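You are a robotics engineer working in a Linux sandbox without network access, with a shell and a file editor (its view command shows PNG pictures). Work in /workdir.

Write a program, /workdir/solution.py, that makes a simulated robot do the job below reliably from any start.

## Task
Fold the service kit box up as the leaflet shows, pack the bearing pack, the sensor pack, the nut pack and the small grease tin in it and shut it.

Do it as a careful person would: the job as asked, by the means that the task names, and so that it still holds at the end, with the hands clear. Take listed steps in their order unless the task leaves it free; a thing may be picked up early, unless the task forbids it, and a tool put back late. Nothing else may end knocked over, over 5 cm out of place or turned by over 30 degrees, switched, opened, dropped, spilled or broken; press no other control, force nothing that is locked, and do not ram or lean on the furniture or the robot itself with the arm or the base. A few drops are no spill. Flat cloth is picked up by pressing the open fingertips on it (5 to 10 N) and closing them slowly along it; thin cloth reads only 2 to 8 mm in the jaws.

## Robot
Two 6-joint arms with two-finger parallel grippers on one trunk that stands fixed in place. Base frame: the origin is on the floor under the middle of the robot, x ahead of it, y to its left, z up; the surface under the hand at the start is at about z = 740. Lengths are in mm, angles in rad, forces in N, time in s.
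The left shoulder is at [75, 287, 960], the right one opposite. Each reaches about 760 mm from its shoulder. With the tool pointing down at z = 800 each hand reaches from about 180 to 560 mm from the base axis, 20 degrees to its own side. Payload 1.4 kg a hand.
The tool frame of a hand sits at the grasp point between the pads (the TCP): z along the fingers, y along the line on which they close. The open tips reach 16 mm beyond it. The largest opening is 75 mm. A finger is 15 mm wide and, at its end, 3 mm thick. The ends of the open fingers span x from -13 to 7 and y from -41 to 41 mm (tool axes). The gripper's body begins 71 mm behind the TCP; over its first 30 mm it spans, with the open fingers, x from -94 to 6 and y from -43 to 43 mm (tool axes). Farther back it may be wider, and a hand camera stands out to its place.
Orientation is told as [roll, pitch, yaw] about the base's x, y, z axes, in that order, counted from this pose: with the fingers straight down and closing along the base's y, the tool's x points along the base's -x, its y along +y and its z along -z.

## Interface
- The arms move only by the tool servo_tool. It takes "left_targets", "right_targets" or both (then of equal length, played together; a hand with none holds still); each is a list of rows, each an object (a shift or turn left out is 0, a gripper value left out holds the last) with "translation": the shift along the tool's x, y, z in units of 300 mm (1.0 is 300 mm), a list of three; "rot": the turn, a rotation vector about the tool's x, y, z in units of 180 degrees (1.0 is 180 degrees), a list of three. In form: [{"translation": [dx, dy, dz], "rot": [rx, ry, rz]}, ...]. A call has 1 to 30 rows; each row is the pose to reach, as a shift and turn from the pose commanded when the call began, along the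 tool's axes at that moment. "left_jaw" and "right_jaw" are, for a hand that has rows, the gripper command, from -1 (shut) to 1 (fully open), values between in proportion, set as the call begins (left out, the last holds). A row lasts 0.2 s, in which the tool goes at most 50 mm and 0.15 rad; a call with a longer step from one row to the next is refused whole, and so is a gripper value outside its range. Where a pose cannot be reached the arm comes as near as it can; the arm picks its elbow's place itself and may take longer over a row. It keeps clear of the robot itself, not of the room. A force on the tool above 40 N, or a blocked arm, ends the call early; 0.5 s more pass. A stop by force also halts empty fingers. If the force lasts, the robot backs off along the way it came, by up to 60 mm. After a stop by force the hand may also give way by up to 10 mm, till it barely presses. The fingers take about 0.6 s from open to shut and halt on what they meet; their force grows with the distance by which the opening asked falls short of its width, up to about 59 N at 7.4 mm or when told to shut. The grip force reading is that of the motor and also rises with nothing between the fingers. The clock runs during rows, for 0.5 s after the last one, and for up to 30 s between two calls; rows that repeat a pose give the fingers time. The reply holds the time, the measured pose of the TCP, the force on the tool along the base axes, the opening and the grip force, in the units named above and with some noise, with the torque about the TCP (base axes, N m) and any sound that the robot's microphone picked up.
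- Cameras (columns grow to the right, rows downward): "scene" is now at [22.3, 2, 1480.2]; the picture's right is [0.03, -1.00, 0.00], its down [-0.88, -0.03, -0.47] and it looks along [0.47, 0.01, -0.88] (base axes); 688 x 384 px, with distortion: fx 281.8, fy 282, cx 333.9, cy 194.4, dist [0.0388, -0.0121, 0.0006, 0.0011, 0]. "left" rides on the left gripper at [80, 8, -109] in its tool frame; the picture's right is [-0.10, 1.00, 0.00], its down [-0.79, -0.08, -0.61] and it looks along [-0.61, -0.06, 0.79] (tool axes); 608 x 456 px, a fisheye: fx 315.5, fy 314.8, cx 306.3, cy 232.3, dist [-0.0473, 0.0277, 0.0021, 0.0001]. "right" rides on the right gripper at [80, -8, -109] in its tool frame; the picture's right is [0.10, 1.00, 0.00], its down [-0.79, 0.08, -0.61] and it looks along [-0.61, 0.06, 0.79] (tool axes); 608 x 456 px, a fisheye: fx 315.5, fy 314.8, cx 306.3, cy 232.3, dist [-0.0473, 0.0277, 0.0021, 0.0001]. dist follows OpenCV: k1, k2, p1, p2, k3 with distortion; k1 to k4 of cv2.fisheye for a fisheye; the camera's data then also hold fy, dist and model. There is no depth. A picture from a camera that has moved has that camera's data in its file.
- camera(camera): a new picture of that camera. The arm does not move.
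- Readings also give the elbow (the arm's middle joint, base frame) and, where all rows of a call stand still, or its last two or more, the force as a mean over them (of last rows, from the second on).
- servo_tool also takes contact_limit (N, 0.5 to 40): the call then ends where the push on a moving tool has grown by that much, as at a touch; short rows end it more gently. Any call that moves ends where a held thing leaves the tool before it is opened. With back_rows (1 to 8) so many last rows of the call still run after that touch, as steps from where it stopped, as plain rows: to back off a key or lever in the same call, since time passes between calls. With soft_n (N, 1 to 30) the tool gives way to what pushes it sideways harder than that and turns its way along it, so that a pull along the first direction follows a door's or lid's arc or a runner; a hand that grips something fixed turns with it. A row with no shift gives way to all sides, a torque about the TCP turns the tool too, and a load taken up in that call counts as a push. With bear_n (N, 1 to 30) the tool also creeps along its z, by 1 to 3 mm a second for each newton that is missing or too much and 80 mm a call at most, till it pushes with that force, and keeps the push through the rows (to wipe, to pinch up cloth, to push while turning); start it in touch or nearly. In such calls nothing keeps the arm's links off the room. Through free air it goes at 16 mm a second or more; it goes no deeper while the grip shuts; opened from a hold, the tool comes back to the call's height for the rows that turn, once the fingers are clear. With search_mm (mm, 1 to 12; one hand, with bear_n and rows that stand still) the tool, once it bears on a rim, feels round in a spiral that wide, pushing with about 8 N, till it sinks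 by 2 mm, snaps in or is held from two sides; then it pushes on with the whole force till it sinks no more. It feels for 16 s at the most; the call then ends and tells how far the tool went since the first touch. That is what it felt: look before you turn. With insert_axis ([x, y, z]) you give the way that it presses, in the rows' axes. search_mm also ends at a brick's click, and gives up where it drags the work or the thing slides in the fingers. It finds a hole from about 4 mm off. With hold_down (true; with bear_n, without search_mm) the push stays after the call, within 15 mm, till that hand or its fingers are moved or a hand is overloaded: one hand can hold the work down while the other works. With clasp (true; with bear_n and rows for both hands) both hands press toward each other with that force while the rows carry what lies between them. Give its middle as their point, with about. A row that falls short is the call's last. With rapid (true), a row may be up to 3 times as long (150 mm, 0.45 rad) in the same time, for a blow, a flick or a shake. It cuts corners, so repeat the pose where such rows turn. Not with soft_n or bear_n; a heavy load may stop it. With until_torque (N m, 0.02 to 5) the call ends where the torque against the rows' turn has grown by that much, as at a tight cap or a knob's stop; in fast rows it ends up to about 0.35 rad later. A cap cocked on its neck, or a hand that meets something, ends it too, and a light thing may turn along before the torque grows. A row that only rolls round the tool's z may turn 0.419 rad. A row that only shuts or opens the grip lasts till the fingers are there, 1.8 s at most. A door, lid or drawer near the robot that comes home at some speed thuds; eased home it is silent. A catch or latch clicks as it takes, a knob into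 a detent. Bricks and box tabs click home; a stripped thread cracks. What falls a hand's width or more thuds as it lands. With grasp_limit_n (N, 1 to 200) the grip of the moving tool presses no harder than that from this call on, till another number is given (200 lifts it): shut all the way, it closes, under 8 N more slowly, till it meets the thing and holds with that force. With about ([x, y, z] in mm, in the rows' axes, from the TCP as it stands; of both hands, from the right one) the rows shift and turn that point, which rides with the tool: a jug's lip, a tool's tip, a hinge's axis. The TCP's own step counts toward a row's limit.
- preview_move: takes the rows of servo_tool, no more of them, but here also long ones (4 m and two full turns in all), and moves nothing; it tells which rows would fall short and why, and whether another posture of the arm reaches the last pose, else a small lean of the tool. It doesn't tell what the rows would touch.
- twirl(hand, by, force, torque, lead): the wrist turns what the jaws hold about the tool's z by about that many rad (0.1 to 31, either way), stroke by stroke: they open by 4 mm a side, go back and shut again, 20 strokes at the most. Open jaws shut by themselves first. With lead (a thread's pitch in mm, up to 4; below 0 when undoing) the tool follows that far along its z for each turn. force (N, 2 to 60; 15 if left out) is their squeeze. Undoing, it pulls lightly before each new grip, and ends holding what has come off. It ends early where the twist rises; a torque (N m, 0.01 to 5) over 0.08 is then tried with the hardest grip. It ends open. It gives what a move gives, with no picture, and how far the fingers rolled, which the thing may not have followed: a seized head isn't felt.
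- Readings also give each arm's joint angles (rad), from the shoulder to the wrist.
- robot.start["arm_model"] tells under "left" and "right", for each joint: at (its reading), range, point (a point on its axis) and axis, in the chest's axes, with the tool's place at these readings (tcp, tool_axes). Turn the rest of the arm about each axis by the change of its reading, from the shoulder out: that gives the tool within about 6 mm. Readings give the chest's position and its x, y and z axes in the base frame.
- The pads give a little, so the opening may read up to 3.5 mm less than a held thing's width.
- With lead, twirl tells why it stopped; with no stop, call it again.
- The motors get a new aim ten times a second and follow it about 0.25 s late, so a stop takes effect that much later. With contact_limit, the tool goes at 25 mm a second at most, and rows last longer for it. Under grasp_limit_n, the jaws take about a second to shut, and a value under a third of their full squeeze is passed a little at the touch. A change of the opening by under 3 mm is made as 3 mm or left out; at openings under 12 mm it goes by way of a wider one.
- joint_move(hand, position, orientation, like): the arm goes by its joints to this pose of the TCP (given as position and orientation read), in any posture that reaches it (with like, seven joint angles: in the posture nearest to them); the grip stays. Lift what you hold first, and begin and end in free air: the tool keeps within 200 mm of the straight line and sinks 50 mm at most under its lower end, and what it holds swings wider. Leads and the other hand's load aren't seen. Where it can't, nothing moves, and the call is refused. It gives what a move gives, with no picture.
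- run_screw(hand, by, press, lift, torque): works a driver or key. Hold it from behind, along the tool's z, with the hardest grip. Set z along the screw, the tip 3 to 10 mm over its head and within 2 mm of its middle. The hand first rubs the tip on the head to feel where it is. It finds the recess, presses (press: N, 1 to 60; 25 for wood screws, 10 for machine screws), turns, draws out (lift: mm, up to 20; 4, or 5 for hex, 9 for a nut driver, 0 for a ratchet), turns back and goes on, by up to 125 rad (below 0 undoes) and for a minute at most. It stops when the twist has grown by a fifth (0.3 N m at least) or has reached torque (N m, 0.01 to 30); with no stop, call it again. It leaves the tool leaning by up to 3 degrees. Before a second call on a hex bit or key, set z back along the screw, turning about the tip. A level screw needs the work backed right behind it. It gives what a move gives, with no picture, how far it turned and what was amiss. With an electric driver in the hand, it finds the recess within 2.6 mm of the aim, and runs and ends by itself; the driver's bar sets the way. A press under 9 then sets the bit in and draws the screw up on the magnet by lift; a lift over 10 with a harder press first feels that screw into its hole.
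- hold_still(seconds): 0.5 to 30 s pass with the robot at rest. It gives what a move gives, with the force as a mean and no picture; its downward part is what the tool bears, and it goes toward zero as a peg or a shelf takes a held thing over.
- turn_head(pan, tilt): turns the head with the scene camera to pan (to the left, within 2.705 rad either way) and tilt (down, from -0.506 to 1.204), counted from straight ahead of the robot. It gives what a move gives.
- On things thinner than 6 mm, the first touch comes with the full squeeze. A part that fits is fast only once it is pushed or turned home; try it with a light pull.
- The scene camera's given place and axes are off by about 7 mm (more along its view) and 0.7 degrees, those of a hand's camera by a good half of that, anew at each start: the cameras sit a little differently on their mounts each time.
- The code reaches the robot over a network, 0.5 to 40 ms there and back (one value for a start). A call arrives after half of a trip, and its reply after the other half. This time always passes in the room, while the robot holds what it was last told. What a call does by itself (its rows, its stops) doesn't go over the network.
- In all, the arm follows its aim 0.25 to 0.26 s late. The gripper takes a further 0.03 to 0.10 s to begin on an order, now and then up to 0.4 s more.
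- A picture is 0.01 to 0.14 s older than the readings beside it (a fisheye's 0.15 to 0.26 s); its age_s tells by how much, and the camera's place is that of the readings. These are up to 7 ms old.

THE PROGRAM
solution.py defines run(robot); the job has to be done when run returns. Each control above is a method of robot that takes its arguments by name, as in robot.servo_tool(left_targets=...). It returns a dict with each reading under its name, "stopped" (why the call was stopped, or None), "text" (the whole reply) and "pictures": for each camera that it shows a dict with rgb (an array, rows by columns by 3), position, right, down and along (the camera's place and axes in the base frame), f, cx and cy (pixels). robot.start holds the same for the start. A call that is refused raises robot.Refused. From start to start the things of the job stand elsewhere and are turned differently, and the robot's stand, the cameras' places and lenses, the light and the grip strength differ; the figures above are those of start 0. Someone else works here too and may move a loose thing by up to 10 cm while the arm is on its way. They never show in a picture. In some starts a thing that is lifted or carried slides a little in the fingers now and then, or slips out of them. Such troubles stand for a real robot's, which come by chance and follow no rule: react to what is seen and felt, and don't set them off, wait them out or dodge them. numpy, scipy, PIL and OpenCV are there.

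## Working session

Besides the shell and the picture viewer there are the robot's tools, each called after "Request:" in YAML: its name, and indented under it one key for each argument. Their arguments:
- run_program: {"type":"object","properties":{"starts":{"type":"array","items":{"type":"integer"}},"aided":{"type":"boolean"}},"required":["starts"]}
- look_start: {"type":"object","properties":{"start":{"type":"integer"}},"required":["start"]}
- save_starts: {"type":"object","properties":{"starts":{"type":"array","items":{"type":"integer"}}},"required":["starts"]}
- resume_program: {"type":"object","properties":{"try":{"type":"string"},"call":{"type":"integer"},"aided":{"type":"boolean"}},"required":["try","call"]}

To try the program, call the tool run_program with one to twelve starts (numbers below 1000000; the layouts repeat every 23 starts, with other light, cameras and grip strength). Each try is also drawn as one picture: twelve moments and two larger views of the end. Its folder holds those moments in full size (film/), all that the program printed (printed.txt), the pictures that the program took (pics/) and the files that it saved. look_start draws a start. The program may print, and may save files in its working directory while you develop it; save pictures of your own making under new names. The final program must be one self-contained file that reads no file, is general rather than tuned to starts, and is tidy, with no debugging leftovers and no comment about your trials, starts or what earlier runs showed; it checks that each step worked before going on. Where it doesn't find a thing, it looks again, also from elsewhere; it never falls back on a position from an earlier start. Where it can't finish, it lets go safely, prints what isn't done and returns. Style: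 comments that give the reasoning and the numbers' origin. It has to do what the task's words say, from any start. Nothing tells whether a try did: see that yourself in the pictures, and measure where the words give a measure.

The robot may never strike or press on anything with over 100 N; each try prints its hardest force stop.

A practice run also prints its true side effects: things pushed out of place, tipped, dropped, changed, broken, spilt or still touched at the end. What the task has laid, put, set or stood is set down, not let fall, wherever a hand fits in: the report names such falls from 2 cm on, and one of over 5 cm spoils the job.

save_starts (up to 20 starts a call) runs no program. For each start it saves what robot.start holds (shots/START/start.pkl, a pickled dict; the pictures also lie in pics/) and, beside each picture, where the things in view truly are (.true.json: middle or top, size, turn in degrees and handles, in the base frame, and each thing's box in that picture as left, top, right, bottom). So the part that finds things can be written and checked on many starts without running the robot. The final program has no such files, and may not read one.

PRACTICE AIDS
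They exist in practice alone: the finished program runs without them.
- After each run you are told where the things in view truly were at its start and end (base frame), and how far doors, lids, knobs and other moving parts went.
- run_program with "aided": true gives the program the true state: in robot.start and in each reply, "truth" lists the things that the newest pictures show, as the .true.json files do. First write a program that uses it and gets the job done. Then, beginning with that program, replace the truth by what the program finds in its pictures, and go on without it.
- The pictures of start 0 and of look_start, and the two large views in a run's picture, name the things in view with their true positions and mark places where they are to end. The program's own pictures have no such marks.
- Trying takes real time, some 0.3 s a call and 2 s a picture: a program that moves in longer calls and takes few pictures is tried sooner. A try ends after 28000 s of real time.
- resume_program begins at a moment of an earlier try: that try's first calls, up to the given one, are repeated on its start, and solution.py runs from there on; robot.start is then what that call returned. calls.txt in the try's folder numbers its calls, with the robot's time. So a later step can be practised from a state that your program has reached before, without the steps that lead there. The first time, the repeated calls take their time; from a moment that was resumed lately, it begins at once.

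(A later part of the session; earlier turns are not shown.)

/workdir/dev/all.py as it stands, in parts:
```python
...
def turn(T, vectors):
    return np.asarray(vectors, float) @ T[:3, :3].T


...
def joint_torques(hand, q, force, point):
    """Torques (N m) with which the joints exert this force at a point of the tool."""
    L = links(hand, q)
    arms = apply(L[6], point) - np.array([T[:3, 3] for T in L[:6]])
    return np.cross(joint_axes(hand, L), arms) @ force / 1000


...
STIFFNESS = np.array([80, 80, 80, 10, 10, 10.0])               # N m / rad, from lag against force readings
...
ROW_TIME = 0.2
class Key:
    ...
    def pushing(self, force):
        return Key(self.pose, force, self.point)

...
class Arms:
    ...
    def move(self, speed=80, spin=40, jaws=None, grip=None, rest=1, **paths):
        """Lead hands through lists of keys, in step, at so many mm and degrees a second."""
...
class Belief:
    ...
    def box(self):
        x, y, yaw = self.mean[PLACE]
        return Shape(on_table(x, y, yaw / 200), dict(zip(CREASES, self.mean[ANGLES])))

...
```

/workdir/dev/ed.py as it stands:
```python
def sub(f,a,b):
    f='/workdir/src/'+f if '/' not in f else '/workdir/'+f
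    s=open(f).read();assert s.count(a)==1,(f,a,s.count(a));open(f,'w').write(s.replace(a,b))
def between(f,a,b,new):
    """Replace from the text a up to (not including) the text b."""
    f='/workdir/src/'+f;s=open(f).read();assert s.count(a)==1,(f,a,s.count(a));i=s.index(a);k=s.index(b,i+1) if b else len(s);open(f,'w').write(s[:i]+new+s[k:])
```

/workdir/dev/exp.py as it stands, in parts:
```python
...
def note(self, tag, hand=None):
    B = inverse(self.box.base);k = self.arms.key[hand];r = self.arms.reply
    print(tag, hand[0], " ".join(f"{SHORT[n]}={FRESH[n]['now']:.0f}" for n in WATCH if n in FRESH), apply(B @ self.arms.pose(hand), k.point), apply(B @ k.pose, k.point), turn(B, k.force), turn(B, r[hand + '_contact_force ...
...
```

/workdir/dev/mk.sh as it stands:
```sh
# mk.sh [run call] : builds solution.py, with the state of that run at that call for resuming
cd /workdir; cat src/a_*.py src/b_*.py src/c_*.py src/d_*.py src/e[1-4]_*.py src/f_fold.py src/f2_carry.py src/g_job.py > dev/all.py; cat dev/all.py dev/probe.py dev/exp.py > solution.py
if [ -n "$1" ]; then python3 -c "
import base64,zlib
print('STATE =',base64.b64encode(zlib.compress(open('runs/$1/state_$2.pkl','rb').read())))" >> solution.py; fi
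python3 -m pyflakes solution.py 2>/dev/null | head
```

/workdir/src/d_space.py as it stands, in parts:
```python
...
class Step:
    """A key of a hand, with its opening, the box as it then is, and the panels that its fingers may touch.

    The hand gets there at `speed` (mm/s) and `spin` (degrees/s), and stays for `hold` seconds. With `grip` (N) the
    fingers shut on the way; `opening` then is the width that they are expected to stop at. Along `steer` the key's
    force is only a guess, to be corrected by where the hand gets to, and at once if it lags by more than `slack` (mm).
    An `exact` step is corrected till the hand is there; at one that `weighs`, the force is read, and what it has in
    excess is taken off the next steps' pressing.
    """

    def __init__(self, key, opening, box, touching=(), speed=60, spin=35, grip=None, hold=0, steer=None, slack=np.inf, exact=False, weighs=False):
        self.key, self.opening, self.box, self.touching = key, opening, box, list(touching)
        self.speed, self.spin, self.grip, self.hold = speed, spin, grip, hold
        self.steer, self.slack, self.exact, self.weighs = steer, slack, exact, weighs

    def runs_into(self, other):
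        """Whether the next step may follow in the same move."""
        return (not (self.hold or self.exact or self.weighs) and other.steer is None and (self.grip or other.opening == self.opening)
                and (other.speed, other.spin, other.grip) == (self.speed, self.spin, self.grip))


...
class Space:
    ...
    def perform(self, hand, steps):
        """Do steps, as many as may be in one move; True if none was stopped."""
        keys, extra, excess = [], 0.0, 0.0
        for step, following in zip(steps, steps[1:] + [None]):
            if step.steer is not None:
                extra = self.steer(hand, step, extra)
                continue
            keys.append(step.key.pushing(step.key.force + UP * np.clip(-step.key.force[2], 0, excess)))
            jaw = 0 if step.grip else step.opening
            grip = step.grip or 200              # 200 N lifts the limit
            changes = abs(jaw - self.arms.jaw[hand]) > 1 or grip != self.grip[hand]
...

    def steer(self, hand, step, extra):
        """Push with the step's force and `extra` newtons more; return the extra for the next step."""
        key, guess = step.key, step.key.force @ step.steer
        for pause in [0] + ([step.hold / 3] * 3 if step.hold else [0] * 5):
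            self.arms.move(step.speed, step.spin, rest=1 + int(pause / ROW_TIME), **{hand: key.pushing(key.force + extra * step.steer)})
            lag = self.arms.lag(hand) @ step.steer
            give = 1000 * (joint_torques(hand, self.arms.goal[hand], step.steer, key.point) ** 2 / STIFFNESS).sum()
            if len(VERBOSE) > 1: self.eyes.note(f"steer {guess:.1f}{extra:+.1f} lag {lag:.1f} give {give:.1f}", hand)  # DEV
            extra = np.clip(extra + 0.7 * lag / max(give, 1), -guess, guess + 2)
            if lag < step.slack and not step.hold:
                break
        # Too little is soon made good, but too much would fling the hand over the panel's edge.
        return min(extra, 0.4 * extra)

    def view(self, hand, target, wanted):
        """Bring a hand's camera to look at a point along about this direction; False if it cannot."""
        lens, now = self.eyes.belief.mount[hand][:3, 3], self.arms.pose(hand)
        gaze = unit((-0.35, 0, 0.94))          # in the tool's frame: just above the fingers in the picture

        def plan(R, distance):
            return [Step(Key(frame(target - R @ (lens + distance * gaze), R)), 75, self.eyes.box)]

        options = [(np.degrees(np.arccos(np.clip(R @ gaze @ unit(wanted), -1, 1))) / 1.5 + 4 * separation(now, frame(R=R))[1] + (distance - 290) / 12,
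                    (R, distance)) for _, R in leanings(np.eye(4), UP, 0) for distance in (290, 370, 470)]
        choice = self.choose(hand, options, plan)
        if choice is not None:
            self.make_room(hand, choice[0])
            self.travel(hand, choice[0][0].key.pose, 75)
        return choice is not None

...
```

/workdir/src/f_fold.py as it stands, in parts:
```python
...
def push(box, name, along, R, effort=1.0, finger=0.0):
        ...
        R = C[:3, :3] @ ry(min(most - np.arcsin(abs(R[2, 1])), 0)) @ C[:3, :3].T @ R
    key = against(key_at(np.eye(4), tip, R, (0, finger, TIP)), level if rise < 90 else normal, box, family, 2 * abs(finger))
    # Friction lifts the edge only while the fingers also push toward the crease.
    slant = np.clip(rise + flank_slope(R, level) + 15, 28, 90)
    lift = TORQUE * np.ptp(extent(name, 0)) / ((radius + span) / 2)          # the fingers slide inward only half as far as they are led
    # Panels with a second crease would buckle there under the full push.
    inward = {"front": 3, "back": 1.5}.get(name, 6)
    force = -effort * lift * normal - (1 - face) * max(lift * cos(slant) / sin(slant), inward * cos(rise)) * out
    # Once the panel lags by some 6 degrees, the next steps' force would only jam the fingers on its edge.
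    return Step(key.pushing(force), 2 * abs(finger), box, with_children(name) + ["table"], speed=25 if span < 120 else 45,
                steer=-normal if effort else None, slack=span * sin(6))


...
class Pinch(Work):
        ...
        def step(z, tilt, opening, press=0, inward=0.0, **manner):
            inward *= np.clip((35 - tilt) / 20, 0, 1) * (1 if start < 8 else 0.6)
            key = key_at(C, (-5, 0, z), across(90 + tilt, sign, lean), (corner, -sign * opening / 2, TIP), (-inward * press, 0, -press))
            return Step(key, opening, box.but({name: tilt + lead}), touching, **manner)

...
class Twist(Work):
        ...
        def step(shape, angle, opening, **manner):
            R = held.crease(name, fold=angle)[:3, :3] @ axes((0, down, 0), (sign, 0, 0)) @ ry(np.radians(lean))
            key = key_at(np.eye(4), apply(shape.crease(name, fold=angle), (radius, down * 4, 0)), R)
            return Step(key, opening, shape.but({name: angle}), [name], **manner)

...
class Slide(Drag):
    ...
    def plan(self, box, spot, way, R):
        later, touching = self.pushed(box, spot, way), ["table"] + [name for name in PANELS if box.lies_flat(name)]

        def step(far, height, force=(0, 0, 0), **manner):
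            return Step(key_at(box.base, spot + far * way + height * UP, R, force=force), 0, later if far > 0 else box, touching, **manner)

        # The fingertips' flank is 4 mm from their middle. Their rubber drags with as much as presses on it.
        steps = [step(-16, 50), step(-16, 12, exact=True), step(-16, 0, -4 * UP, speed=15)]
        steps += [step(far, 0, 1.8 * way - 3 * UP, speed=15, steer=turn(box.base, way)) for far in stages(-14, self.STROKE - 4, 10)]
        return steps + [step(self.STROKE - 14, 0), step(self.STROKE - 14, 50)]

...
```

```bash
cd /workdir && sed -n 262,310p src/f_fold.py; cat src/c_arms.py; grep "^==\|steer" runs/104*/log.txt | cut -c1-260 | head -60
```

```text
            steps[-1].key = against(steps[-1].key, C[:3, 0], steps[-1].box, family, wide).pushing(steps[-1].key.force)
        steps = [Step(steps[0].key.shifted(turn(C, shift)), wide, box) for shift in ((30, 0, 40), (10, 0, 0))] + steps
        steps += [step(90, 12, over, polar(3.5, 180 + over)) for over in np.linspace(top + inner, 90, 4)[1:]]
        backing = np.array([CARD / 2, 0, 22])
        for top, over, press, squeeze in ((12, 100, 12, 0), (15, 120, 16, 4), (25, 140, 14, 7), (45, 160, 12, 8), (60, 180, 12, 9)):
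            line = on_wall(90, top, over) - backing
            tilt = np.clip(np.degrees(np.arctan2(line[2], -line[0])) - (over - 100) / 10, -5, 36)
            steps.append(step(90, top, over, (0, 0, -press), tilt, np.linalg.norm(line)))
            steps[-1].opening -= squeeze
        done = steps[-1].box.but({"top": 90, "inner": 90, "side+": 90, "side-": 90})

        def seat(lean, height, press, opening=10, grip=8):
            key = key_at(C, (-3.4, 0, height), across(90, sign, lean), (-6, 0, TIP))
            return Step(Key(key.pose, (0, 0, -press), (-85, 0, -71)), opening, done, touching + ["body", "side+", "side-"], speed=20, grip=grip)

        steps += [seat(0, 19, 0), seat(12, 9, 5), seat(24, 9, 10), seat(26, 9, 20), seat(20, 9, 0), seat(20, 9, 0, 26, None)]
        return steps + [seat(0, 75, 0, 26, None)]

    def act(self, space, hand, steps):
        arms, clicks = space.arms, space.arms.clicks
        space.perform(hand, steps[:8])
        for step in steps[8:13]:
            space.perform(hand, [step])
            space.eyes.note("roll", hand)  # DEV
            if arms.lag(hand)[2] < -20:
                raise Trouble("the inner wall has jammed")
        if not 6 < arms.opening(hand) < 17:
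            raise Trouble("the two walls are not between the fingers")
        if space.perform(hand, steps[13:-3]):
            for press in (25, 29, 33, 37, 41):
                if arms.clicks >= clicks + 2 or arms.opening(hand) < 5 or not arms.move(rest=4, **{hand: steps[-4].key.pushing((0, 0, -press))}):
                    break
                space.eyes.note(f"seat {press}", hand)  # DEV
        self.locked = arms.clicks > clicks
        return space.perform(hand, steps[-3:])

    def outcome(self, box):
        if not self.locked:
            return {"front": (55, 20), "top": (30, 10), "inner": (70, 25)}
        return LOCKED


class Lift(Work):
    """Fingers that hold a wing by its faces raise the back wall with the lid. Pushed from below, the lid's hinge might fold instead."""
    # The pull tips the tray unless it is held down well away from its front.
    spots = [("floor", cost, (x, y)) for cost, y in ((0, 25), (4, -10)) for x in (0, -45)]

    def options(self, eyes, box):
        return [(70 - top + (slip - 15) / 4 + inward / 3, (top, slip, inward)) for top, slip, inward in product((70, 60, 50), (15, 35), (0, 18))]


# ---------------------------------------------------------------- moving the arms
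# The joints are springs with friction. To exert a force, the aim is set off by the joints' give under it,
# and to get where it is told, each joint is aimed beyond its goal by the play that friction leaves.

STIFFNESS = np.array([80, 80, 80, 10, 10, 10.0])               # N m / rad, from lag against force readings
PLAY = np.array([0.004, 0.009, 0.008, 0.006, 0.004, 0.006])     # rad, from lag in free air
AIM_LOW, AIM_HIGH = Q_LOW - (0, 0, 0.1, 0, 0, 0) + 0.005, Q_HIGH - 0.005
ROW_TIME = 0.2


class Key:
    """A pose of a hand, with the force that it is to exert at a point of the tool."""

    def __init__(self, pose, force=(0, 0, 0), point=(0, 0, TIP)):
        self.pose, self.force, self.point = pose, np.asarray(force, float), np.asarray(point, float)

    def pushing(self, force):
        return Key(self.pose, force, self.point)

    def shifted(self, shift):
        return Key(frame(shift) @ self.pose, (0, 0, 0), self.point)


def key_at(base, place, R, point=(0, 0, TIP), force=(0, 0, 0)):
    """The key that has a point of the tool at a place; place, R and force are in the frame `base`."""
    return Key(base @ frame(np.asarray(place, float) - R @ point, R), turn(base, force), point)


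def short_rows(paths):
    """The poses that follow the first one of each path, with more between them where needed: a row may be 50 mm and 0.15 rad long."""
    rows = {hand: [] for hand in paths}
    for legs in zip(*(zip(poses, poses[1:]) for poses in paths.values())):
        count = int((np.array([separation(a, b) for a, b in legs]) / (48, 0.145)).max()) + 1
        for hand, (a, b) in zip(paths, legs):
            rows[hand] += [blend(a, b, (i + 1) / count) for i in range(count)]
    return rows


class Arms:
    def __init__(self, robot, errors):
        self.robot, self.errors, self.reply = robot, errors, robot.start
        self.carrying, self.clicks = False, 0
        self.command, self.goal, self.play, self.trim, self.key = {}, {}, {}, {}, {}
        self.jaw = {hand: self.opening(hand) for hand in HANDS}
        for hand in HANDS:
            self.restart(hand)

    def restart(self, hand, command=None):
        """Go on from where the hand stands. After a call that ended early, that is the robot's command, too."""
        self.command[hand] = read_pose(self.reply, hand) if command is None else command
        self.goal[hand], self.play[hand], self.trim[hand] = self.joints(hand), np.zeros(6), np.zeros(6)
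        self.key[hand] = Key(self.pose(hand))

    def joints(self, hand):
        return solve(hand, read_pose(self.reply, hand))[0]

    def pose(self, hand):
        return true_pose(hand, self.joints(hand), self.errors(hand))

    def opening(self, hand):
        return self.reply[hand + "_opening"]

    def joints_for(self, hand, pose):
        return motor_angles(hand, pose, self.errors(hand))

    def aim(self, hand):
        """The key that the hand was last led to, by what is now known of the arm's errors."""
        return Key(true_pose(hand, self.goal[hand], self.errors(hand)), self.key[hand].force, self.key[hand].point)

    def move(self, speed=80, spin=40, jaws=None, grip=None, rest=1, **paths):
        """Lead hands through lists of keys, in step, at so many mm and degrees a second."""
        paths = {hand: [self.aim(hand)] + (keys if isinstance(keys, list) else [keys]) for hand, keys in paths.items()}
        rows = {hand: [] for hand in paths}
        for i in range(max(len(keys) for keys in paths.values()) - 1):
            legs = {hand: (keys[min(i, len(keys) - 1)], keys[min(i + 1, len(keys) - 1)]) for hand, keys in paths.items()}
            count = 1
            for a, b in legs.values():
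                way = np.linalg.norm(apply(a.pose, b.point) - apply(b.pose, b.point))
                angle = np.degrees(separation(a.pose, b.pose)[1])
                # Forces change by 4 N a row at most, so that nothing is struck.
                count = max(count, way / (speed * ROW_TIME), angle / (spin * ROW_TIME), np.linalg.norm(a.force - b.force) / 4)
            for hand, (a, b) in legs.items():
                for s in np.linspace(0, 1, int(np.ceil(count)) + 1)[1:]:
                    q, room = self.joints_for(hand, blend(a.pose, b.pose, s, b.point))
                    if room < 0:
                        raise Trouble(f"a pose is out of the {hand} arm's reach")
                    torques = (1 - s) * joint_torques(hand, q, a.force, a.point) + s * joint_torques(hand, q, b.force, b.point)
                    rows[hand].append((q, torques / STIFFNESS + self.trim[hand]))
        for hand, keys in paths.items():
            self.key[hand] = keys[-1]
        return self.play_rows(rows, jaws, grip, rest)

    def lag(self, hand):
        key = self.key[hand]
        return apply(key.pose, key.point) - apply(self.pose(hand), key.point)

    def settle(self, hand, tries=3):
        """Aim past the key by what the hand lags behind it, so that it gets there against friction and light loads."""
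        for _ in range(tries):
            lag, force = np.linalg.norm(self.lag(hand)), self.reply[hand + "_contact_force"]
            # A fingertip that stands on the table has got as near as it can.
            if lag < (8 if force[2] > 8 else 1):
                break
            # More would wind the arm up like a spring, to strike whatever lies behind when the hand slips off.
            if np.linalg.norm(force) > 16:
                raise Trouble(f"the {hand} hand is held up")
            # What the play can take of it is undone when the joint turns back; the rest stays.
            offset = self.play[hand] + 0.8 * (self.goal[hand] - self.joints(hand))
            self.play[hand] = np.clip(offset, -PLAY, PLAY)
            self.trim[hand] = np.clip(self.trim[hand] + offset - self.play[hand], -10 * PLAY - 0.03, 10 * PLAY + 0.03)
            self.move(**{hand: self.key[hand]})

    def move_joints(self, hand, path, jaws=None):
        """Go through free air along a line of joint angles."""
        rows = []
        for a, b in zip([self.goal[hand]] + path[:-1], path):
            count = int(max(abs(b - a).max() / 0.1, separation(forward(hand, a), forward(hand, b))[0] / 32)) + 1
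            rows += [(a + (b - a) * s, np.zeros(6)) for s in np.linspace(0, 1, count + 1)[1:]]
        self.key[hand], self.trim[hand] = Key(true_pose(hand, path[-1], self.errors(hand))), np.zeros(6)
        return self.play_rows({hand: rows}, jaws, None, 2)

    def play_rows(self, rows, jaws, grip, rest):
        """Send rows of (joint angles, give); True if they ran to their end."""
        aims = {hand: [self.command[hand]] for hand in rows}
        for hand, steps in rows.items():
            for q, give in steps + steps[-1:] * rest:
                self.play[hand] = np.clip(self.play[hand] + 3 * (q - self.goal[hand]), -PLAY, PLAY)
                self.goal[hand] = q
                aims[hand].append(forward(hand, np.clip(q + self.play[hand] + give, AIM_LOW, AIM_HIGH)))
        extras = {} if grip is None else {"grasp_limit_n": grip}
        for hand, opening in (jaws or {}).items():
            extras[hand + "_jaw"], self.jaw[hand] = min(opening / 37.5 - 1, 1.0), opening
        aims = short_rows(aims)
        while any(aims.values()):
            for hand, poses in aims.items():
                steps = [inverse(self.command[hand]) @ T for T in poses[:30]]
                extras[hand + "_targets"] = [{"translation": (T[:3, 3] / 300).tolist(), "rot": (rotvec(T[:3, :3]) / np.pi).tolist()}
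                                             for T in steps]
            try:
                self.take(self.robot.servo_tool(**extras))
            except self.robot.Refused as refusal:
                for hand in aims:
                    self.restart(hand, self.command[hand])
                raise Trouble(f"a move was refused: {refusal}") from None
            for hand, poses in aims.items():
                self.command[hand] = poses[:30][-1]
            extras, stop = {}, self.reply["stopped"] or ""
            if "left the tool" in stop and not self.carrying:
                # Card slides in the fingers by design. The stop has let both arms go slack: take up their forces and go on.
                row = re.search(r"row (\d+)", stop)
                row = max(int(row.group(1)) - 1, 0) if row else len(steps) - 1
                count = len(aims[hand])
                for hand in HANDS:
                    poses = aims.get(hand, [self.command[hand]] * count)[row:]
                    self.command[hand] = read_pose(self.reply, hand)
                    aims[hand] = [blend(self.command[hand], poses[0], s) for s in (0, 0.25, 0.5, 0.75)] + poses
                aims = short_rows(aims)
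            elif stop or any("reach" in name for name in self.reply):
                print("STOP", stop, [self.reply[k] for k in self.reply if "reach" in k])  # DEV
                for hand in HANDS if stop else rows:
                    self.restart(hand)
                return False
            else:
                aims = {hand: poses[30:] for hand, poses in aims.items()}
        return True

    def take(self, reply):
        self.reply = reply
        self.clicks += str(reply.get("heard")).count("click")
        if reply.get("heard"): print("heard", reply["heard"])  # DEV

    def wait(self, seconds):
        self.take(self.robot.hold_still(seconds=seconds))
== sweep of the side-: left 37 [0, [0.3, 0.0, -1.0]] (-50, -158) call 37
steer 3.6+0.0 lag -4.7 give 6.1 l s-=28 [-136.1   -0.4   16.5] [-139.2   -2.6   12.9] [ 6.2 -0.   0.3] [-6.1  0.4  1. ] 0.0
steer 3.6-0.5 lag 4.4 give 6.7 l s-=32 [-134.5   -0.3   20.5] [-130.7   -2.6   22.9] [ 5.  -0.  -0.9] [-5.9  0.4 -0.6] 0.0
steer 3.6-0.1 lag 9.0 give 6.9 l s-=42 [-129.    -0.5   28.3] [-120.    -2.5   30.6] [ 4.3 -0.  -0.7] [-5.3 -1.9 -0.8] 0.0
steer 3.6+0.8 lag 5.4 give 6.9 l s-=47 [-126.1   -0.3   30.5] [-120.    -2.5   30.6] [ 5.1 -0.  -0.2] [-6.9  0.4  0.6] 0.0
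steer 3.9+0.6 lag -0.9 give 6.4 l s-=71 [-108.5   -0.6   41.8] [-107.8   -1.2   35. ] [ 4.5 -0.   0.4] [-5.9  0.5  0.8] 0.0
steer 4.3+0.2 lag -3.7 give 5.5 l s-=90 [-94.   -1.3  42.6] [-97.9  -0.   36.1] [ 4.4  0.  -0.1] [-2.4  0.9  1.5] 0.0
steer 4.3-0.3 lag 2.7 give 4.3 l s-=93 [-91.9   2.   33. ] [-88.1   0.   36.3] [ 3.8 -0.  -1.1] [-4.7  0.3  0.3] 0.0
steer 4.3+0.1 lag 5.1 give 3.3 l s-=96 [-90.9   3.7  23. ] [-78.6   0.   33.8] [ 3.7 -0.  -2.2] [-4.1 -2.   0.5] 0.0
steer 4.3+0.5 lag 5.3 give 2.7 l s-=92 [-92.2   5.1  14.3] [-70.   -0.   28.7] [ 3.3 -0.  -3.4] [-7.9  0.9  3.3] 0.0
steer 4.3+0.7 lag 3.9 give 2.7 l s-=87 [-93.4   4.9   8.6] [-63.3   0.   21.5] [ 2.5  0.  -4.3] [-7.3  2.3  4.7] 0.0
steer 4.3+1.7 lag 3.7 give 2.7 l s-=87 [-93.3   5.1   8.5] [-63.3   0.   21.5] [ 3.   0.  -5.2] [-7.4  0.9  3.4] 0.0
steer 4.3+2.7 lag 3.4 give 2.7 l s-=87 [-93.    5.2   8.3] [-63.3   0.   21.5] [ 3.5 -0.  -6. ] [-7.5 -0.8  3.3] 0.0
steer 4.3+3.6 lag -2.6 give 2.7 l s-=87 [-92.1   7.6   1.9] [-63.3   0.   21.5] [ 3.9 -0.  -6.8] [-7.2 -1.   3.1] 0.0
```

```bash
cd /workdir/dev && cat > _e.py <<'EOF'
from ed import *
between('d_space.py', '    def steer(self, hand, step, extra):', '    def view(self', '''    def steer(self, hand, step, extra):
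        """Push with the step's force and `extra` newtons more, ahead and aside; return the extra for the next step."""
        key, ways = step.key, np.array(step.steer)
        guess = key.force @ ways[0]
        for pause in [0] + ([step.hold / 3] * 3 if step.hold else [0] * 5):
            self.arms.move(step.speed, step.spin, rest=1 + int(pause / ROW_TIME), **{hand: key.pushing(key.force + extra @ ways)})
            lag = ways @ self.arms.lag(hand)
            give = [1000 * (joint_torques(hand, self.arms.goal[hand], way, key.point) ** 2 / STIFFNESS).sum() for way in ways]
            if len(VERBOSE) > 1: self.eyes.note(f"steer {guess:.1f} {extra.round(1)} lag {lag.round(1)} give {np.round(give, 1)}", hand)  # DEV
            extra = np.clip(extra + 0.7 * lag / np.maximum(give, 1), (-guess, 0), (guess + 2, 3))
            if lag.max() < step.slack and not step.hold:
                break
        # Too little is soon made good, but too much would fling the hand over the panel's edge.
        return np.minimum(extra, (0.4, 1) * extra)

''')
sub('d_space.py', 'keys, extra, excess = [], 0.0, 0.0', 'keys, extra, excess = [], np.zeros(2), 0.0')
sub('d_space.py', '''`opening` then is the width that they are expected to stop at. Along `steer` the key's
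    force is only a guess, to be corrected by where the hand gets to, and at once if it lags by more than `slack` (mm).
''', '''`opening` then is the width that they are expected to stop at. Along the two directions
    of `steer`, ahead and aside, the key's force is only a guess, to be corrected by where the hand gets to, and at
    once if it lags by more than `slack` (mm).
''')
sub('f_fold.py', '''    # Once the panel lags by some 6 degrees, the next steps' force would only jam the fingers on its edge.
''', '''    # Once the panel lags by some 6 degrees, the next steps' force would only jam the fingers on its edge, or make them
    # slide down its face and lose their leverage.
''')
sub('f_fold.py', 'steer=-normal if effort else None', 'steer=(-normal, face * out) if effort else None')
sub('f_fold.py', 'steer=turn(box.base, way))', 'steer=(turn(box.base, way), np.zeros(3)))')
EOF
python3 _e.py; cat ed.py; cat exp.py; cd ..; sh dev/mk.sh 103_start61 37; grep -n "def view" -B3 src/d_space.py
```

```text
def sub(f,a,b):
    f='/workdir/src/'+f if '/' not in f else '/workdir/'+f
    s=open(f).read();assert s.count(a)==1,(f,a,s.count(a));open(f,'w').write(s.replace(a,b))
def between(f,a,b,new):
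    """Replace from the text a up to (not including) the text b."""
    f='/workdir/src/'+f;s=open(f).read();assert s.count(a)==1,(f,a,s.count(a));i=s.index(a);k=s.index(b,i+1) if b else len(s);open(f,'w').write(s[:i]+new+s[k:])
VERBOSE += [1, 1]
def note(self, tag, hand=None):
    B = inverse(self.box.base);k = self.arms.key[hand];r = self.arms.reply
    print(tag, hand[0], " ".join(f"{SHORT[n]}={FRESH[n]['now']:.0f}" for n in WATCH if n in FRESH), apply(B @ self.arms.pose(hand), k.point), apply(B @ k.pose, k.point), turn(B, k.force), turn(B, r[hand + '_contact_force']), r[hand + '_opening'])
Eyes.note = note
def once(self):
    self.advance(self.folds_left())
Job.run = once
WATCH = ["wing-", "lid"]
WATCH=["side-"]
230-        # Too little is soon made good, but too much would fling the hand over the panel's edge.
231-        return np.minimum(extra, (0.4, 1) * extra)
232-
233:    def view(self, hand, target, wanted):
```

Request:
resume_program:
  try: "103_start61"
  call: 37
  aided: true

```text
start 61: the program ran to its end; ended at 165 s after 50 calls; force stops 0; side effects: none; picture: runs/105_start61/film.png
truly, at the start (base frame, mm): service kit box middle [555.0, 146.0, 741.0], turned 37.0 degrees; bearing pack middle [614.0, -122.0, 749.0], turned 105.0 degrees; service kit box inside top [554.0, 147.0, 743.0], turned 37.0 degrees; sensor pack middle [524.0, -108.0, 749.0], turned 12.0 degrees; nut pack middle [429.0, -121.0, 749.0], turned 7.0 degrees; small grease tin middle [369.0, -261.0, 749.0], turned -106.0 degrees; service kit box left back ear middle [400.0, 156.0, 741.0], turned to 0.0 degrees (shut 90.0, open 0.0); service kit box left front ear middle [524.0, -7.0, 741.0], turned to -0.0 degrees (shut 90.0, open 0.0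); service kit box left lid wing middle [347.0, 243.0, 741.0], turned to 0.0 degrees (shut 90.0, open 0.0); service kit box left side middle [461.0, 75.0, 741.0], turned to 0.0 degrees (shut 90.0, open 0.0); service kit box back wall middle [493.0, 227.0, 741.0], turned to -0.0 degrees (shut 90.0, open 0.0); service kit box lid middle [434.0, 304.0, 741.0], turned to 0.0 degrees (shut 90.0, open 0.0); service kit box wall top middle [634.0, 41.0, 741.0], turned to -0.0 degrees (shut 90.0, open 0.0); service kit box lid flap middle [378.0, 378.0, 741.0], turned to 0.0 degrees (shut 90.0, open 0.0); service kit box inner wall middle [651.0, 19.0, 741.0], turned to -0.0 degrees (shut 90.0, open 0.0); service kit box front wall middle [617.0, 64.0, 741.0], turned to -0.0 degrees (shut 90.0, open 0.0)
truly, at the end (base frame, mm): service kit box middle [557.0, 146.0, 742.0], turned 36.0 degrees; bearing pack middle [614.0, -122.0, 749.0], turned 105.0 degrees; service kit box inside top [556.0, 148.0, 743.0], turned 36.0 degrees; sensor pack middle [524.0, -108.0, 749.0], turned 12.0 degrees; nut pack middle [429.0, -121.0, 749.0], turned 7.0 degrees; small grease tin middle [369.0, -261.0, 749.0], turned -106.0 degrees; service kit box left side middle [481.0, 91.0, 767.0], turned to 84.4 degrees (shut 90.0, open 0.0); service kit box left front ear middle [542.0, 8.0, 767.0], turned to -0.9 degrees (shut 90.0, open 0.0); service kit box left back ear middle [421.0, 172.0, 767.0], turned to -0.9 degrees (shut 90.0, open 0.0); service kit box inner wall middle [652.0, 18.0, 742.0], turned to 0.2 degrees (shut 90.0, open 0.0); service kit box wall top middle [635.0, 41.0, 742.0], turned to -0.2 degrees (shut 90.0, open 0.0); service kit box front wall middle [618.0, 64.0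, 742.0], turned to -0.0 degrees (shut 90.0, open 0.0); service kit box back wall middle [496.0, 229.0, 742.0], turned to 0.0 degrees (shut 90.0, open 0.0); service kit box left lid wing middle [351.0, 246.0, 742.0], turned to 0.0 degrees (shut 90.0, open 0.0); service kit box right front ear middle [712.0, 134.0, 742.0], turned to 0.0 degrees (shut 90.0, open 0.0); service kit box lid middle [439.0, 307.0, 741.0], turned to 0.0 degrees (shut 90.0, open 0.0)
truly, parts that move: service kit box left back ear turns from 90 (shut) to 0 (open) degrees: 0 at the start, -12.7 to 0 on the way, -0.9 at the end; service kit box left front ear turns from 90 (shut) to 0 (open) degrees: -0 at the start, -12.5 to -0 on the way, -0.9 at the end; service kit box left lid wing turns from 90 (shut) to 0 (open) degrees: 0 at the start, 0 to 0 on the way, 0 at the end; service kit box left side turns from 90 (shut) to 0 (open) degrees: 0 at the start, 0 to 142.1 on the way, 84.4 at the end; service kit box back wall turns from 90 (shut) to 0 (open) degrees: -0 at the start, -0 to -0 on the way, 0 at the end; service kit box lid turns from 90 (shut) to 0 (open) degrees: 0 at the start, 0 to 0 on the way, 0 at the end; service kit box wall top turns from 90 (shut) to 0 (open) degrees: -0 at the start, -0.2 to -0 on the way, -0.2 at the end; service kit box lid flap turns from 90 (shut) to 0 (open) degrees: 0 at the start, 0 to 0 on the way, 0 at the end
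DONE
end call 87 165s real 92s cpu 12s
```

```bash
cd /workdir && grep "^==\|steer" runs/105*/log.txt | cut -c1-260 | head -60; tail -3 runs/105*/log.txt | cut -c1-300
```

```text
== sweep of the side-: left 37 [0, [0.3, 0.0, -1.0]] (-50, -158) call 37
steer 3.6 [0. 0.] lag [-3.4  0. ] give [6.1 0. ] l s-=28 [-135.5   -1.5   14.6] [-139.2   -2.6   12.9] [6.2 0.  0.3] [-5.9  1.1  1.6] 0.0
steer 3.6 [-0.4  0. ] lag [3.9 0. ] give [6.7 0. ] l s-=35 [-133.    -1.4   19.6] [-130.7   -2.6   22.9] [ 5.1  0.  -0.8] [-6.1  0.4 -0.8] 0.0
steer 3.6 [0. 0.] lag [ 7.8 -0. ] give [6.9 0. ] l s-=46 [-127.1   -1.3   27.2] [-120.    -2.5   30.6] [ 4.4  0.  -0.6] [-6.6  1.6  1.1] 0.0
steer 3.6 [0.8 0. ] lag [ 4.  -0.1] give [6.9 0. ] l s-=50 [-124.1   -1.1   29.8] [-120.    -2.5   30.6] [ 5.1 -0.  -0.3] [-6.7  1.2  1.1] 0.0
steer 3.9 [0.5 0. ] lag [-4.  -2.6] give [6.4 1. ] l s-=75 [-105.    -1.9   40.5] [-107.8   -1.2   35. ] [4.4 0.  0.4] [-2.6 -1.1  0. ] 0.0
steer 4.3 [0. 0.] lag [-0.8 -5.5] give [5.5 4.4] l s-=86 [-96.9  -1.5  41.5] [-97.9  -0.   36.1] [ 4.3 -0.  -0.1] [-3.6  1.3  1.1] 0.0
steer 4.3 [-0.1  0. ] lag [1.1 7.1] give [4.3 5.7] l s-=95 [-91.2   2.7  29.8] [-88.1   0.   36.3] [ 4.   0.  -1.2] [-4.9  1.4  0.2] 0.0
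steer 4.3 [0.1 0.9] lag [0.5 5.5] give [4.3 5.7] l s-=96 [-90.2   1.6  31.2] [-88.1   0.   36.3] [ 4.4  0.  -0.4] [-4.9  0.9 -0.3] 0.0
steer 4.3 [0.2 1.5] lag [-2.1  3.6] give [4.3 5.7] l s-=102 [-87.1  -0.5  32.3] [-88.1   0.   36.3] [4.7 0.  0.3] [-5.6 -0.4  0.5] 0.0
steer 4.3 [-0.1  2. ] lag [-5.2 -9.6] give [3.3 6.9] l s-=123 [-69.2  -6.4  39.5] [-78.6   0.   33.8] [ 4.6  0.  -0.4] [-3.1  1.2  1. ] 0.0
steer 4.3 [-1.2  1. ] lag [ 0.1 -8.6] give [2.7 7.6] l s-=132 [-64.   -6.6  34.8] [-70.    0.   28.7] [ 2.8  0.  -1.5] [-2.3  0.3  2.5] 0.0
steer 4.3 [-1.2  0.2] lag [ 7.6 -6.3] give [2.7 7.7] l s-=137 [-61.6  -6.5  31.2] [-63.3   0.   21.5] [ 1.7 -0.  -2.5] [-2.6  1.   5.7] 0.0
steer 4.3 [0.7 0. ] lag [ 5.6 -6.7] give [2.7 7.7] l s-=139 [-60.3  -6.3  29.7] [-63.3   0.   21.5] [ 2.5 -0.  -4.3] [-3.1  1.1  4.5] 0.0
steer 4.3 [2.2 0. ] lag [ 4.4 -6.8] give [2.7 7.7] l s-=141 [-59.6  -6.3  28.7] [-63.3   0.   21.5] [ 3.2  0.  -5.6] [-3.1 -0.2  6.3] 0.0
steer 4.3 [3.3 0. ] lag [ 3.2 -7.1] give [2.7 7.7] l s-=142 [-58.8  -5.9  27.8] [-63.3   0.   21.5] [ 3.8  0.  -6.6] [-3.1 -0.1  6.7] 0.0
step 18 l s-=84 [-120.4    6.3   87.6] [-119.1    7.4   88.2] [0. 0. 0.] [-0.5  0.6 -0.2] 0.0
  #3 r 165s 91/109 d[0.8 1.8 0.1] e[5 -4 0] s-=81?(84)
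  #4 l 165s 82/83 d[-0.2 -1.   0.1] e[5 -4 0] s-=84(84)
```

```bash
cd /workdir/dev && cat > _e.py <<'EOF'
from ed import *
sub('d_space.py', 'np.minimum(extra, (0.4, 1) * extra)', 'np.minimum(extra, 0.4 * extra)')
EOF
python3 _e.py; cd ..; cp dev/exp_once.py dev/exp.py; echo 'WATCH=["wing-"]' >> dev/exp.py; sh dev/mk.sh 103_start62 487; grep "^==" runs/103_start62/log.txt | cut -c1-150; grep "^==" runs/103_start67/log.txt | grep wing | cut -c1-150
```

```text
== pinch of the side+: left 30 [0, 1, 0, 38] None call 15
== sweep of the side+: left 12 [0, [0.3, 0.0, -1.0]] (0, -158) call 36
== pinch of the side-: left 11 [47, -1, 0, 33] None call 71
== pinch of the side-: left 8 [0, -1, 0, 38] None call 87
== sweep of the side-: left 27 [-47, [-0.0, -0.5, -0.9]] (0, -102) call 108
== pinch of the top: left 34 [-57, -1, 0, 38] None call 145
== twist of the back ear-: left 32 [150, -1, 0, 89] (0, -102) call 164
== twist of the back ear+: left 23 [150, 1, -12, 89] (-50, -102) call 189
== carry nut pack: right z [ 0.  0. -1.] [ 396.2 -105.6] -> [ 400. -220.  740.] call 213
== carry sensor pack: right z [ 0.  0. -1.] [403.8 -36.4] -> [ 480. -200.  740.] call 230
== carry bearing pack: right z [ 0.  -0.5 -0.9] [498.7  -2.4] -> [ 560. -240.  740.] call 247
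== drag of the box: left 45 ['side-', 0, -1, 0, 1] None call 263
== twist of the front ear-: right 32 [150, -1, 0, 89] (50, 102) call 276
== drag of the box: left 45 ['side-', 0, -1, 0, 1] None call 302
== twist of the front ear+: right 12 [142, 1, 0, 89] (0, 102) call 318
== sweep of the front: right 38 [0, [0.1, 0.2, -1.0]] (0, 35) call 343
== roll of the inner wall: right 31 [40, -1] (0, 102) call 375
== pinch of the flap: left 42 [0, 1, 0, 38] None call 405
== pinch of the wing+: left 28 [16, 1, 0, 38] None call 426
== pinch of the wing-: left 24 [-16, -1, 0, 33] None call 447
== pinch of the wing-: left 26 [-16, -1, 0, 28] None call 467
== sweep of the wing-: left 32 [-16, [0.3, 0.0, -1.0]] (40, 190) call 487
== sweep of the wing-: left 32 [-16, [0.3, 0.0, -1.0]] (40, 190) call 535
== sweep of the wing-: left 32 [-16, [0.3, 0.0, -1.0]] (40, 190) call 580
== sweep of the wing-: left 25 [-16, [0.2, -0.4, -0.9]] (0, 160) call 625
== sweep of the wing-: left 27 [-37, [0.1, -0.2, -1.0]] (0, 160) call 666
== sweep of the wing-: left 31 [-16, [0.3, 0.0, -1.0]] (40, 190) call 709
== sweep of the wing+: left 8 [16, [0.1, -0.2, -1.0]] (-40, 160) call 744
== lift of the back: left 16 [60, 15, 0] (-45, 25) call 789
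== bend of the flap: left 31 [118, 15, 30, 1, -15] (50, -35) call 820
== carry nut pack: right z [ 0.   0.3 -1. ] [ 397.3 -220. ] -> [372.8  92.4 743. ] call 847
== carry bearing pack: right z [ 0.  0. -1.] [ 558. -240.] -> [363.8  36.8 743. ] call 865
== carry bearing pack: right z [ 0.5 -0.  -0.9] [ 645.3 -208.9] -> [ 540. -280.  740.] call 875
== carry bearing pack: right z [ 0.  0. -1.] [ 537.6 -278.9] -> [363.5  36.9 743. ] call 893
== rake small grease tin: right 27 [[-0.35, 0.94, -0.0], [0.77, 0.28, -0.57]] [699.3 -64.2] by [-0.9 -0.3  0. ] over 15 call 911
== carry small grease tin: right z [-0.6  0.3 -0.7] [670.4 -75.6] -> [440.2  28.2 743. ] call 920
== drag of the box: left 33 ['side-', 0, -1, 0, 1] None call 938
== carry sensor pack: right z [ 0.   0.3 -1. ] [ 477.6 -202. ] -> [447.4 -13.5 743. ] call 953
== shut of the lid: left 38 [1, 0] 0 call 972
== pinch of the wing+: left 38 [16, 1, 0, 38] None call 440
== pinch of the wing-: left 23 [-16, -1, 0, 38] None call 461
== sweep of the wing+: left 21 [16, [0.0, 0.0, -1.0]] (-40, 160) call 482
== sweep of the wing-: left 8 [-37, [-0.1, -0.2, -1.0]] (40, 160) call 524
== sweep of the wing-: left 23 [-37, [0.1, -0.2, -1.0]] (40, 160) call 571
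== sweep of the wing-: left 23 [-37, [0.1, -0.2, -1.0]] (40, 160) call 611
== sweep of the wing-: left 20 [-37, [0.1, -0.2, -1.0]] (40, 160) call 651
== sweep of the wing-: left 20 [-37, [0.1, -0.2, -1.0]] (40, 160) call 689
```

Request:
resume_program:
  try: "103_start62"
  call: 487
  aided: true

```text
start 62: the program ran to its end; ended at 1210 s after 58 calls; force stops 0; side effects: none; picture: runs/106_start62/film.png
truly, at the start (base frame, mm): service kit box middle [425.0, 211.0, 741.0], turned -14.0 degrees; bearing pack middle [505.0, -7.0, 749.0], turned -131.0 degrees; service kit box inside top [426.0, 213.0, 743.0], turned -14.0 degrees; sensor pack middle [410.0, -41.0, 749.0], turned 94.0 degrees; nut pack middle [402.0, -110.0, 749.0], turned -57.0 degrees; small grease tin middle [707.0, -70.0, 749.0], turned 0.0 degrees; service kit box left front ear middle [287.0, 139.0, 741.0], turned to -0.0 degrees (shut 90.0, open 0.0); service kit box left side middle [311.0, 239.0, 741.0], turned to -0.0 degrees (shut 90.0, open 0.0); service kit box front wall middle [401.0, 112.0, 741.0], turned to -0.0 degrees (shut 90.0, open 0.0); service kit box wall top middle [395.0, 84.0, 741.0], turned to -0.0 degrees (shut 90.0, open 0.0); service kit box inner wall middle [388.0, 56.0, 741.0], turned to -0.0 degrees (shut 90.0, open 0.0); service kit box left back ear middle [335.0, 337.0, 741.0], turned to 0.0 degrees (shut 90.0, open 0.0); service kit box back wall middle [449.0, 311.0, 741.0], turned to -0.0 degrees (shut 90.0, open 0.0); service kit box right front ear middle [515.0, 84.0, 741.0], turned to -0.0 degrees (shut 90.0, open 0.0); service kit box right side middle [539.0, 184.0, 741.0], turned to 0.0 degrees (shut 90.0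, open 0.0); service kit box left lid wing middle [369.0, 433.0, 741.0], turned to 0.0 degrees (shut 90.0, open 0.0)
truly, at the end (base frame, mm): service kit box middle [410.0, 47.0, 742.0], turned -10.0 degrees; service kit box inside top [411.0, 49.0, 743.0], turned -10.0 degrees; small grease tin middle [707.0, -70.0, 749.0], turned 0.0 degrees; service kit box right back ear middle [485.0, 111.0, 768.0], turned to 86.9 degrees (shut 90.0, open 0.0); service kit box back wall middle [427.0, 148.0, 742.0], turned to -0.0 degrees (shut 90.0, open 0.0); service kit box left lid wing middle [359.0, 261.0, 761.0], turned to 93.0 degrees (shut 90.0, open 0.0); service kit box lid middle [444.0, 244.0, 741.0], turned to 0.0 degrees (shut 90.0, open 0.0); service kit box right lid wing middle [548.0, 229.0, 749.0], turned to 22.0 degrees (shut 90.0, open 0.0); service kit box left back ear middle [360.0, 132.0, 768.0], turned to 87.3 degrees (shut 90.0, open 0.0); service kit box right side middle [501.0, 32.0, 767.0], turned to 88.8 degrees (shut 90.0, open 0.0); service kit box lid flap middle [459.0, 334.0, 749.0], turned to 20.2 degrees (shut 90.0, open 0.0); service kit box left side middle [320.0, 63.0, 767.0], turned to 88.8 degrees (shut 90.0, open 0.0); service kit box inner wall middle [399.0, -21.0, 769.0], turned to 99.1 degrees (shut 90.0, open 0.0); service kit box wall top middle [398.0, -25.0, 793.0], turned to 80.0 degrees (shut 90.0, open 0.0); service kit box front wall middle [398.0, -28.0, 767.0], turned to 89.5 degrees (shut 90.0, open 0.0); leaflet middle [804.0, 203.0, 873.0], turned -84.0 degrees
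truly, parts that move: service kit box left front ear turns from 90 (shut) to 0 (open) degrees: -0 at the start, -10.1 to 150 on the way, 89.6 at the end; service kit box left side turns from 90 (shut) to 0 (open) degrees: -0 at the start, -0 to 141 on the way, 88.8 at the end; service kit box front wall turns from 90 (shut) to 0 (open) degrees: -0 at the start, -0.1 to 91.8 on the way, 89.5 at the end; service kit box wall top turns from 90 (shut) to 0 (open) degrees: -0 at the start, -0 to 81.6 on the way, 80 at the end; service kit box inner wall turns from 90 (shut) to 0 (open) degrees: -0 at the start, -0 to 122.2 on the way, 99.1 at the end; service kit box left back ear turns from 90 (shut) to 0 (open) degrees: 0 at the start, -10.4 to 149.5 on the way, 87.3 at the end; service kit box back wall turns from 90 (shut) to 0 (open) degrees: -0 at the start, -1.2 to 0.9 on the way, -0 at the end; service kit box right front ear turns from 90 (shut) to 0 (open) degrees: -0 at the start, -2.6 to 141.2 on the way, 89.6 at the end
DONE
end call 545 1210s real 124s cpu 36s
```

```bash
cd /workdir && grep "^==\|steer" runs/106*/log.txt | cut -c1-260 | head -60; tail -3 runs/106*/log.txt | cut -c1-300
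```

```text
== sweep of the wing-: left 32 [-16, [0.3, 0.0, -1.0]] (40, 190) call 487
steer 3.8 [0. 0.] lag [-7.5  0. ] give [7.8 0. ] l w-=41 [-119.   216.    23.2] [-125.2  215.4   18.4] [ 6.2 -0.   0.2] [-8.  -0.   2.4] 0.0
steer 3.8 [-0.7  0. ] lag [-5.5  0. ] give [9.1 0. ] l w-=48 [-115.9  215.9   27.1] [-120.4  215.4   23.9] [ 5.2  0.  -0.8] [-4.8  0.4  1.5] 0.0
steer 3.8 [-1.1  0. ] lag [-2.1  0. ] give [10.  0.] l w-=54 [-113.1  216.2   30. ] [-114.7  215.4   28.6] [ 4.2  0.  -1.3] [-4.1 -0.8 -0.5] 0.0
steer 3.8 [-1.2  0. ] lag [3.9 0. ] give [10.3  0. ] l w-=56 [-111.9  216.    30.8] [-108.2  215.3   32.2] [ 3.4  0.  -1.2] [-5.1 -1.1 -0.3] 0.0
steer 3.8 [-1.  0.] lag [11.1  0. ] give [10.  0.] l w-=56 [-111.8  215.9   30.7] [-101.3  215.3   34.5] [ 3.1  0.  -0.7] [-6.   1.8  2.9] 0.0
steer 3.8 [-0.2  0. ] lag [9.7 0. ] give [10.  0.] l w-=58 [-110.6  215.8   31.4] [-101.3  215.3   34.5] [ 3.9  0.  -0.5] [-6.8  2.   6.8] 0.0
steer 3.8 [0.5 0. ] lag [8.5 0. ] give [10.  0.] l w-=59 [-109.4  215.6   32. ] [-101.3  215.3   34.5] [ 4.5  0.  -0.3] [-8.   1.   6.6] 0.0
steer 3.8 [1.1 0. ] lag [-6.5 -0. ] give [10.  0.] l w-=80 [-95.4 216.   37.3] [-101.3  215.3   34.5] [ 5.1  0.  -0.2] [-3.8  0.4 -1.8] 0.0
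steer 4.1 [0.2 0. ] lag [-10.7  -1. ] give [9.2 0.2] l w-=98 [-83.9 216.9  36.5] [-94.3 215.2  32.9] [ 4.4 -0.   0. ] [-3.8 -0.6  0.3] 0.0
steer 4.4 [-0.6  0. ] lag [-10.8  -3.9] give [7.9 1.5] l w-=110 [-77.6 216.8  35.4] [-88.9 215.1  30.7] [ 3.8  0.  -0.4] [-3.8  0.3  0.8] 0.0
steer 4.8 [-1.5  0. ] lag [-9.5 -7.5] give [6.3 4.8] l w-=119 [-73.1 217.   32.6] [-84.3 215.   27.9] [ 3.1  0.  -0.9] [-3.3  0.2  3.1] 0.0
steer 4.8 [-2.6  0. ] lag [-5.9 -7.5] give [4.6 6.6] l w-=124 [-71.  217.   31.1] [-79.5 215.   26.8] [ 2.   0.  -0.9] [-3.9  0.6  1.7] 0.0
steer 4.8 [-3.5  0. ] lag [-4.1 -6.6] give [3.  8.2] l w-=131 [-67.8 216.8  28. ] [-75.  215.   24.9] [ 1.1  0.  -0.7] [-2.   1.3  3.8] 0.0
steer 4.8 [-4.4  0. ] lag [-2.  -6.4] give [1.7 9.6] l w-=138 [-65.  217.1  25.3] [-70.9 215.   22.2] [ 0.2  0.  -0.2] [-0.8  0.2  2.5] 0.0
steer 4.8 [-4.8  0. ] lag [-0.7 -6.3] give [ 0.9 10.4] l w-=146 [-61.8 217.   21.8] [-67.4 215.   18.8] [ 0.  0. -0.] [-2.9  0.5  2.4] 0.0
steer 4.8 [-4.8  0. ] lag [ 0.3 -6.1] give [ 0.6 10.8] l w-=154 [-59.3 217.1  17.6] [-64.7 215.   14.8] [ 0.  0. -0.] [-1.3  0.5  4. ] 0.0
steer 4.8 [-4.6  0. ] lag [-0.3 -6.2] give [ 0.6 10.8] l w-=155 [-59.  217.2  17.1] [-64.7 215.   14.8] [ 0.1  0.  -0.2] [-1.5 -0.2  2.4] 0.0
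steer 4.8 [-4.8  0. ] lag [-0.3 -6.2] give [ 0.6 10.8] l w-=155 [-59.  217.2  17.1] [-64.7 215.   14.8] [ 0.  0. -0.] [-1.8  0.1  2.8] 0.0
steer 4.8 [-4.8  0. ] lag [-0.3 -6.2] give [ 0.6 10.8] l w-=155 [-59.  217.2  17.1] [-64.7 215.   14.8] [-0.  0.  0.] [-1.4  0.3  3.7] 0.0
step 25 l w-=93 [-109.6  213.4   90.4] [-115.4  213.    87.6] [0. 0. 0.] [ 0.2 -0.2 -0.5] 0.0
  #3 r 1210s 76/77 d[-2.5  0.1 -0.1] e[-5 6 0] be+=88?(87) be-=89?(87) w-=96?(93)
  #4 l 1210s 79/80 d[ 1.8 -0.6  0.4] e[-5 7 1] be+=88(87) be-=89(87) w-=92(93)
```

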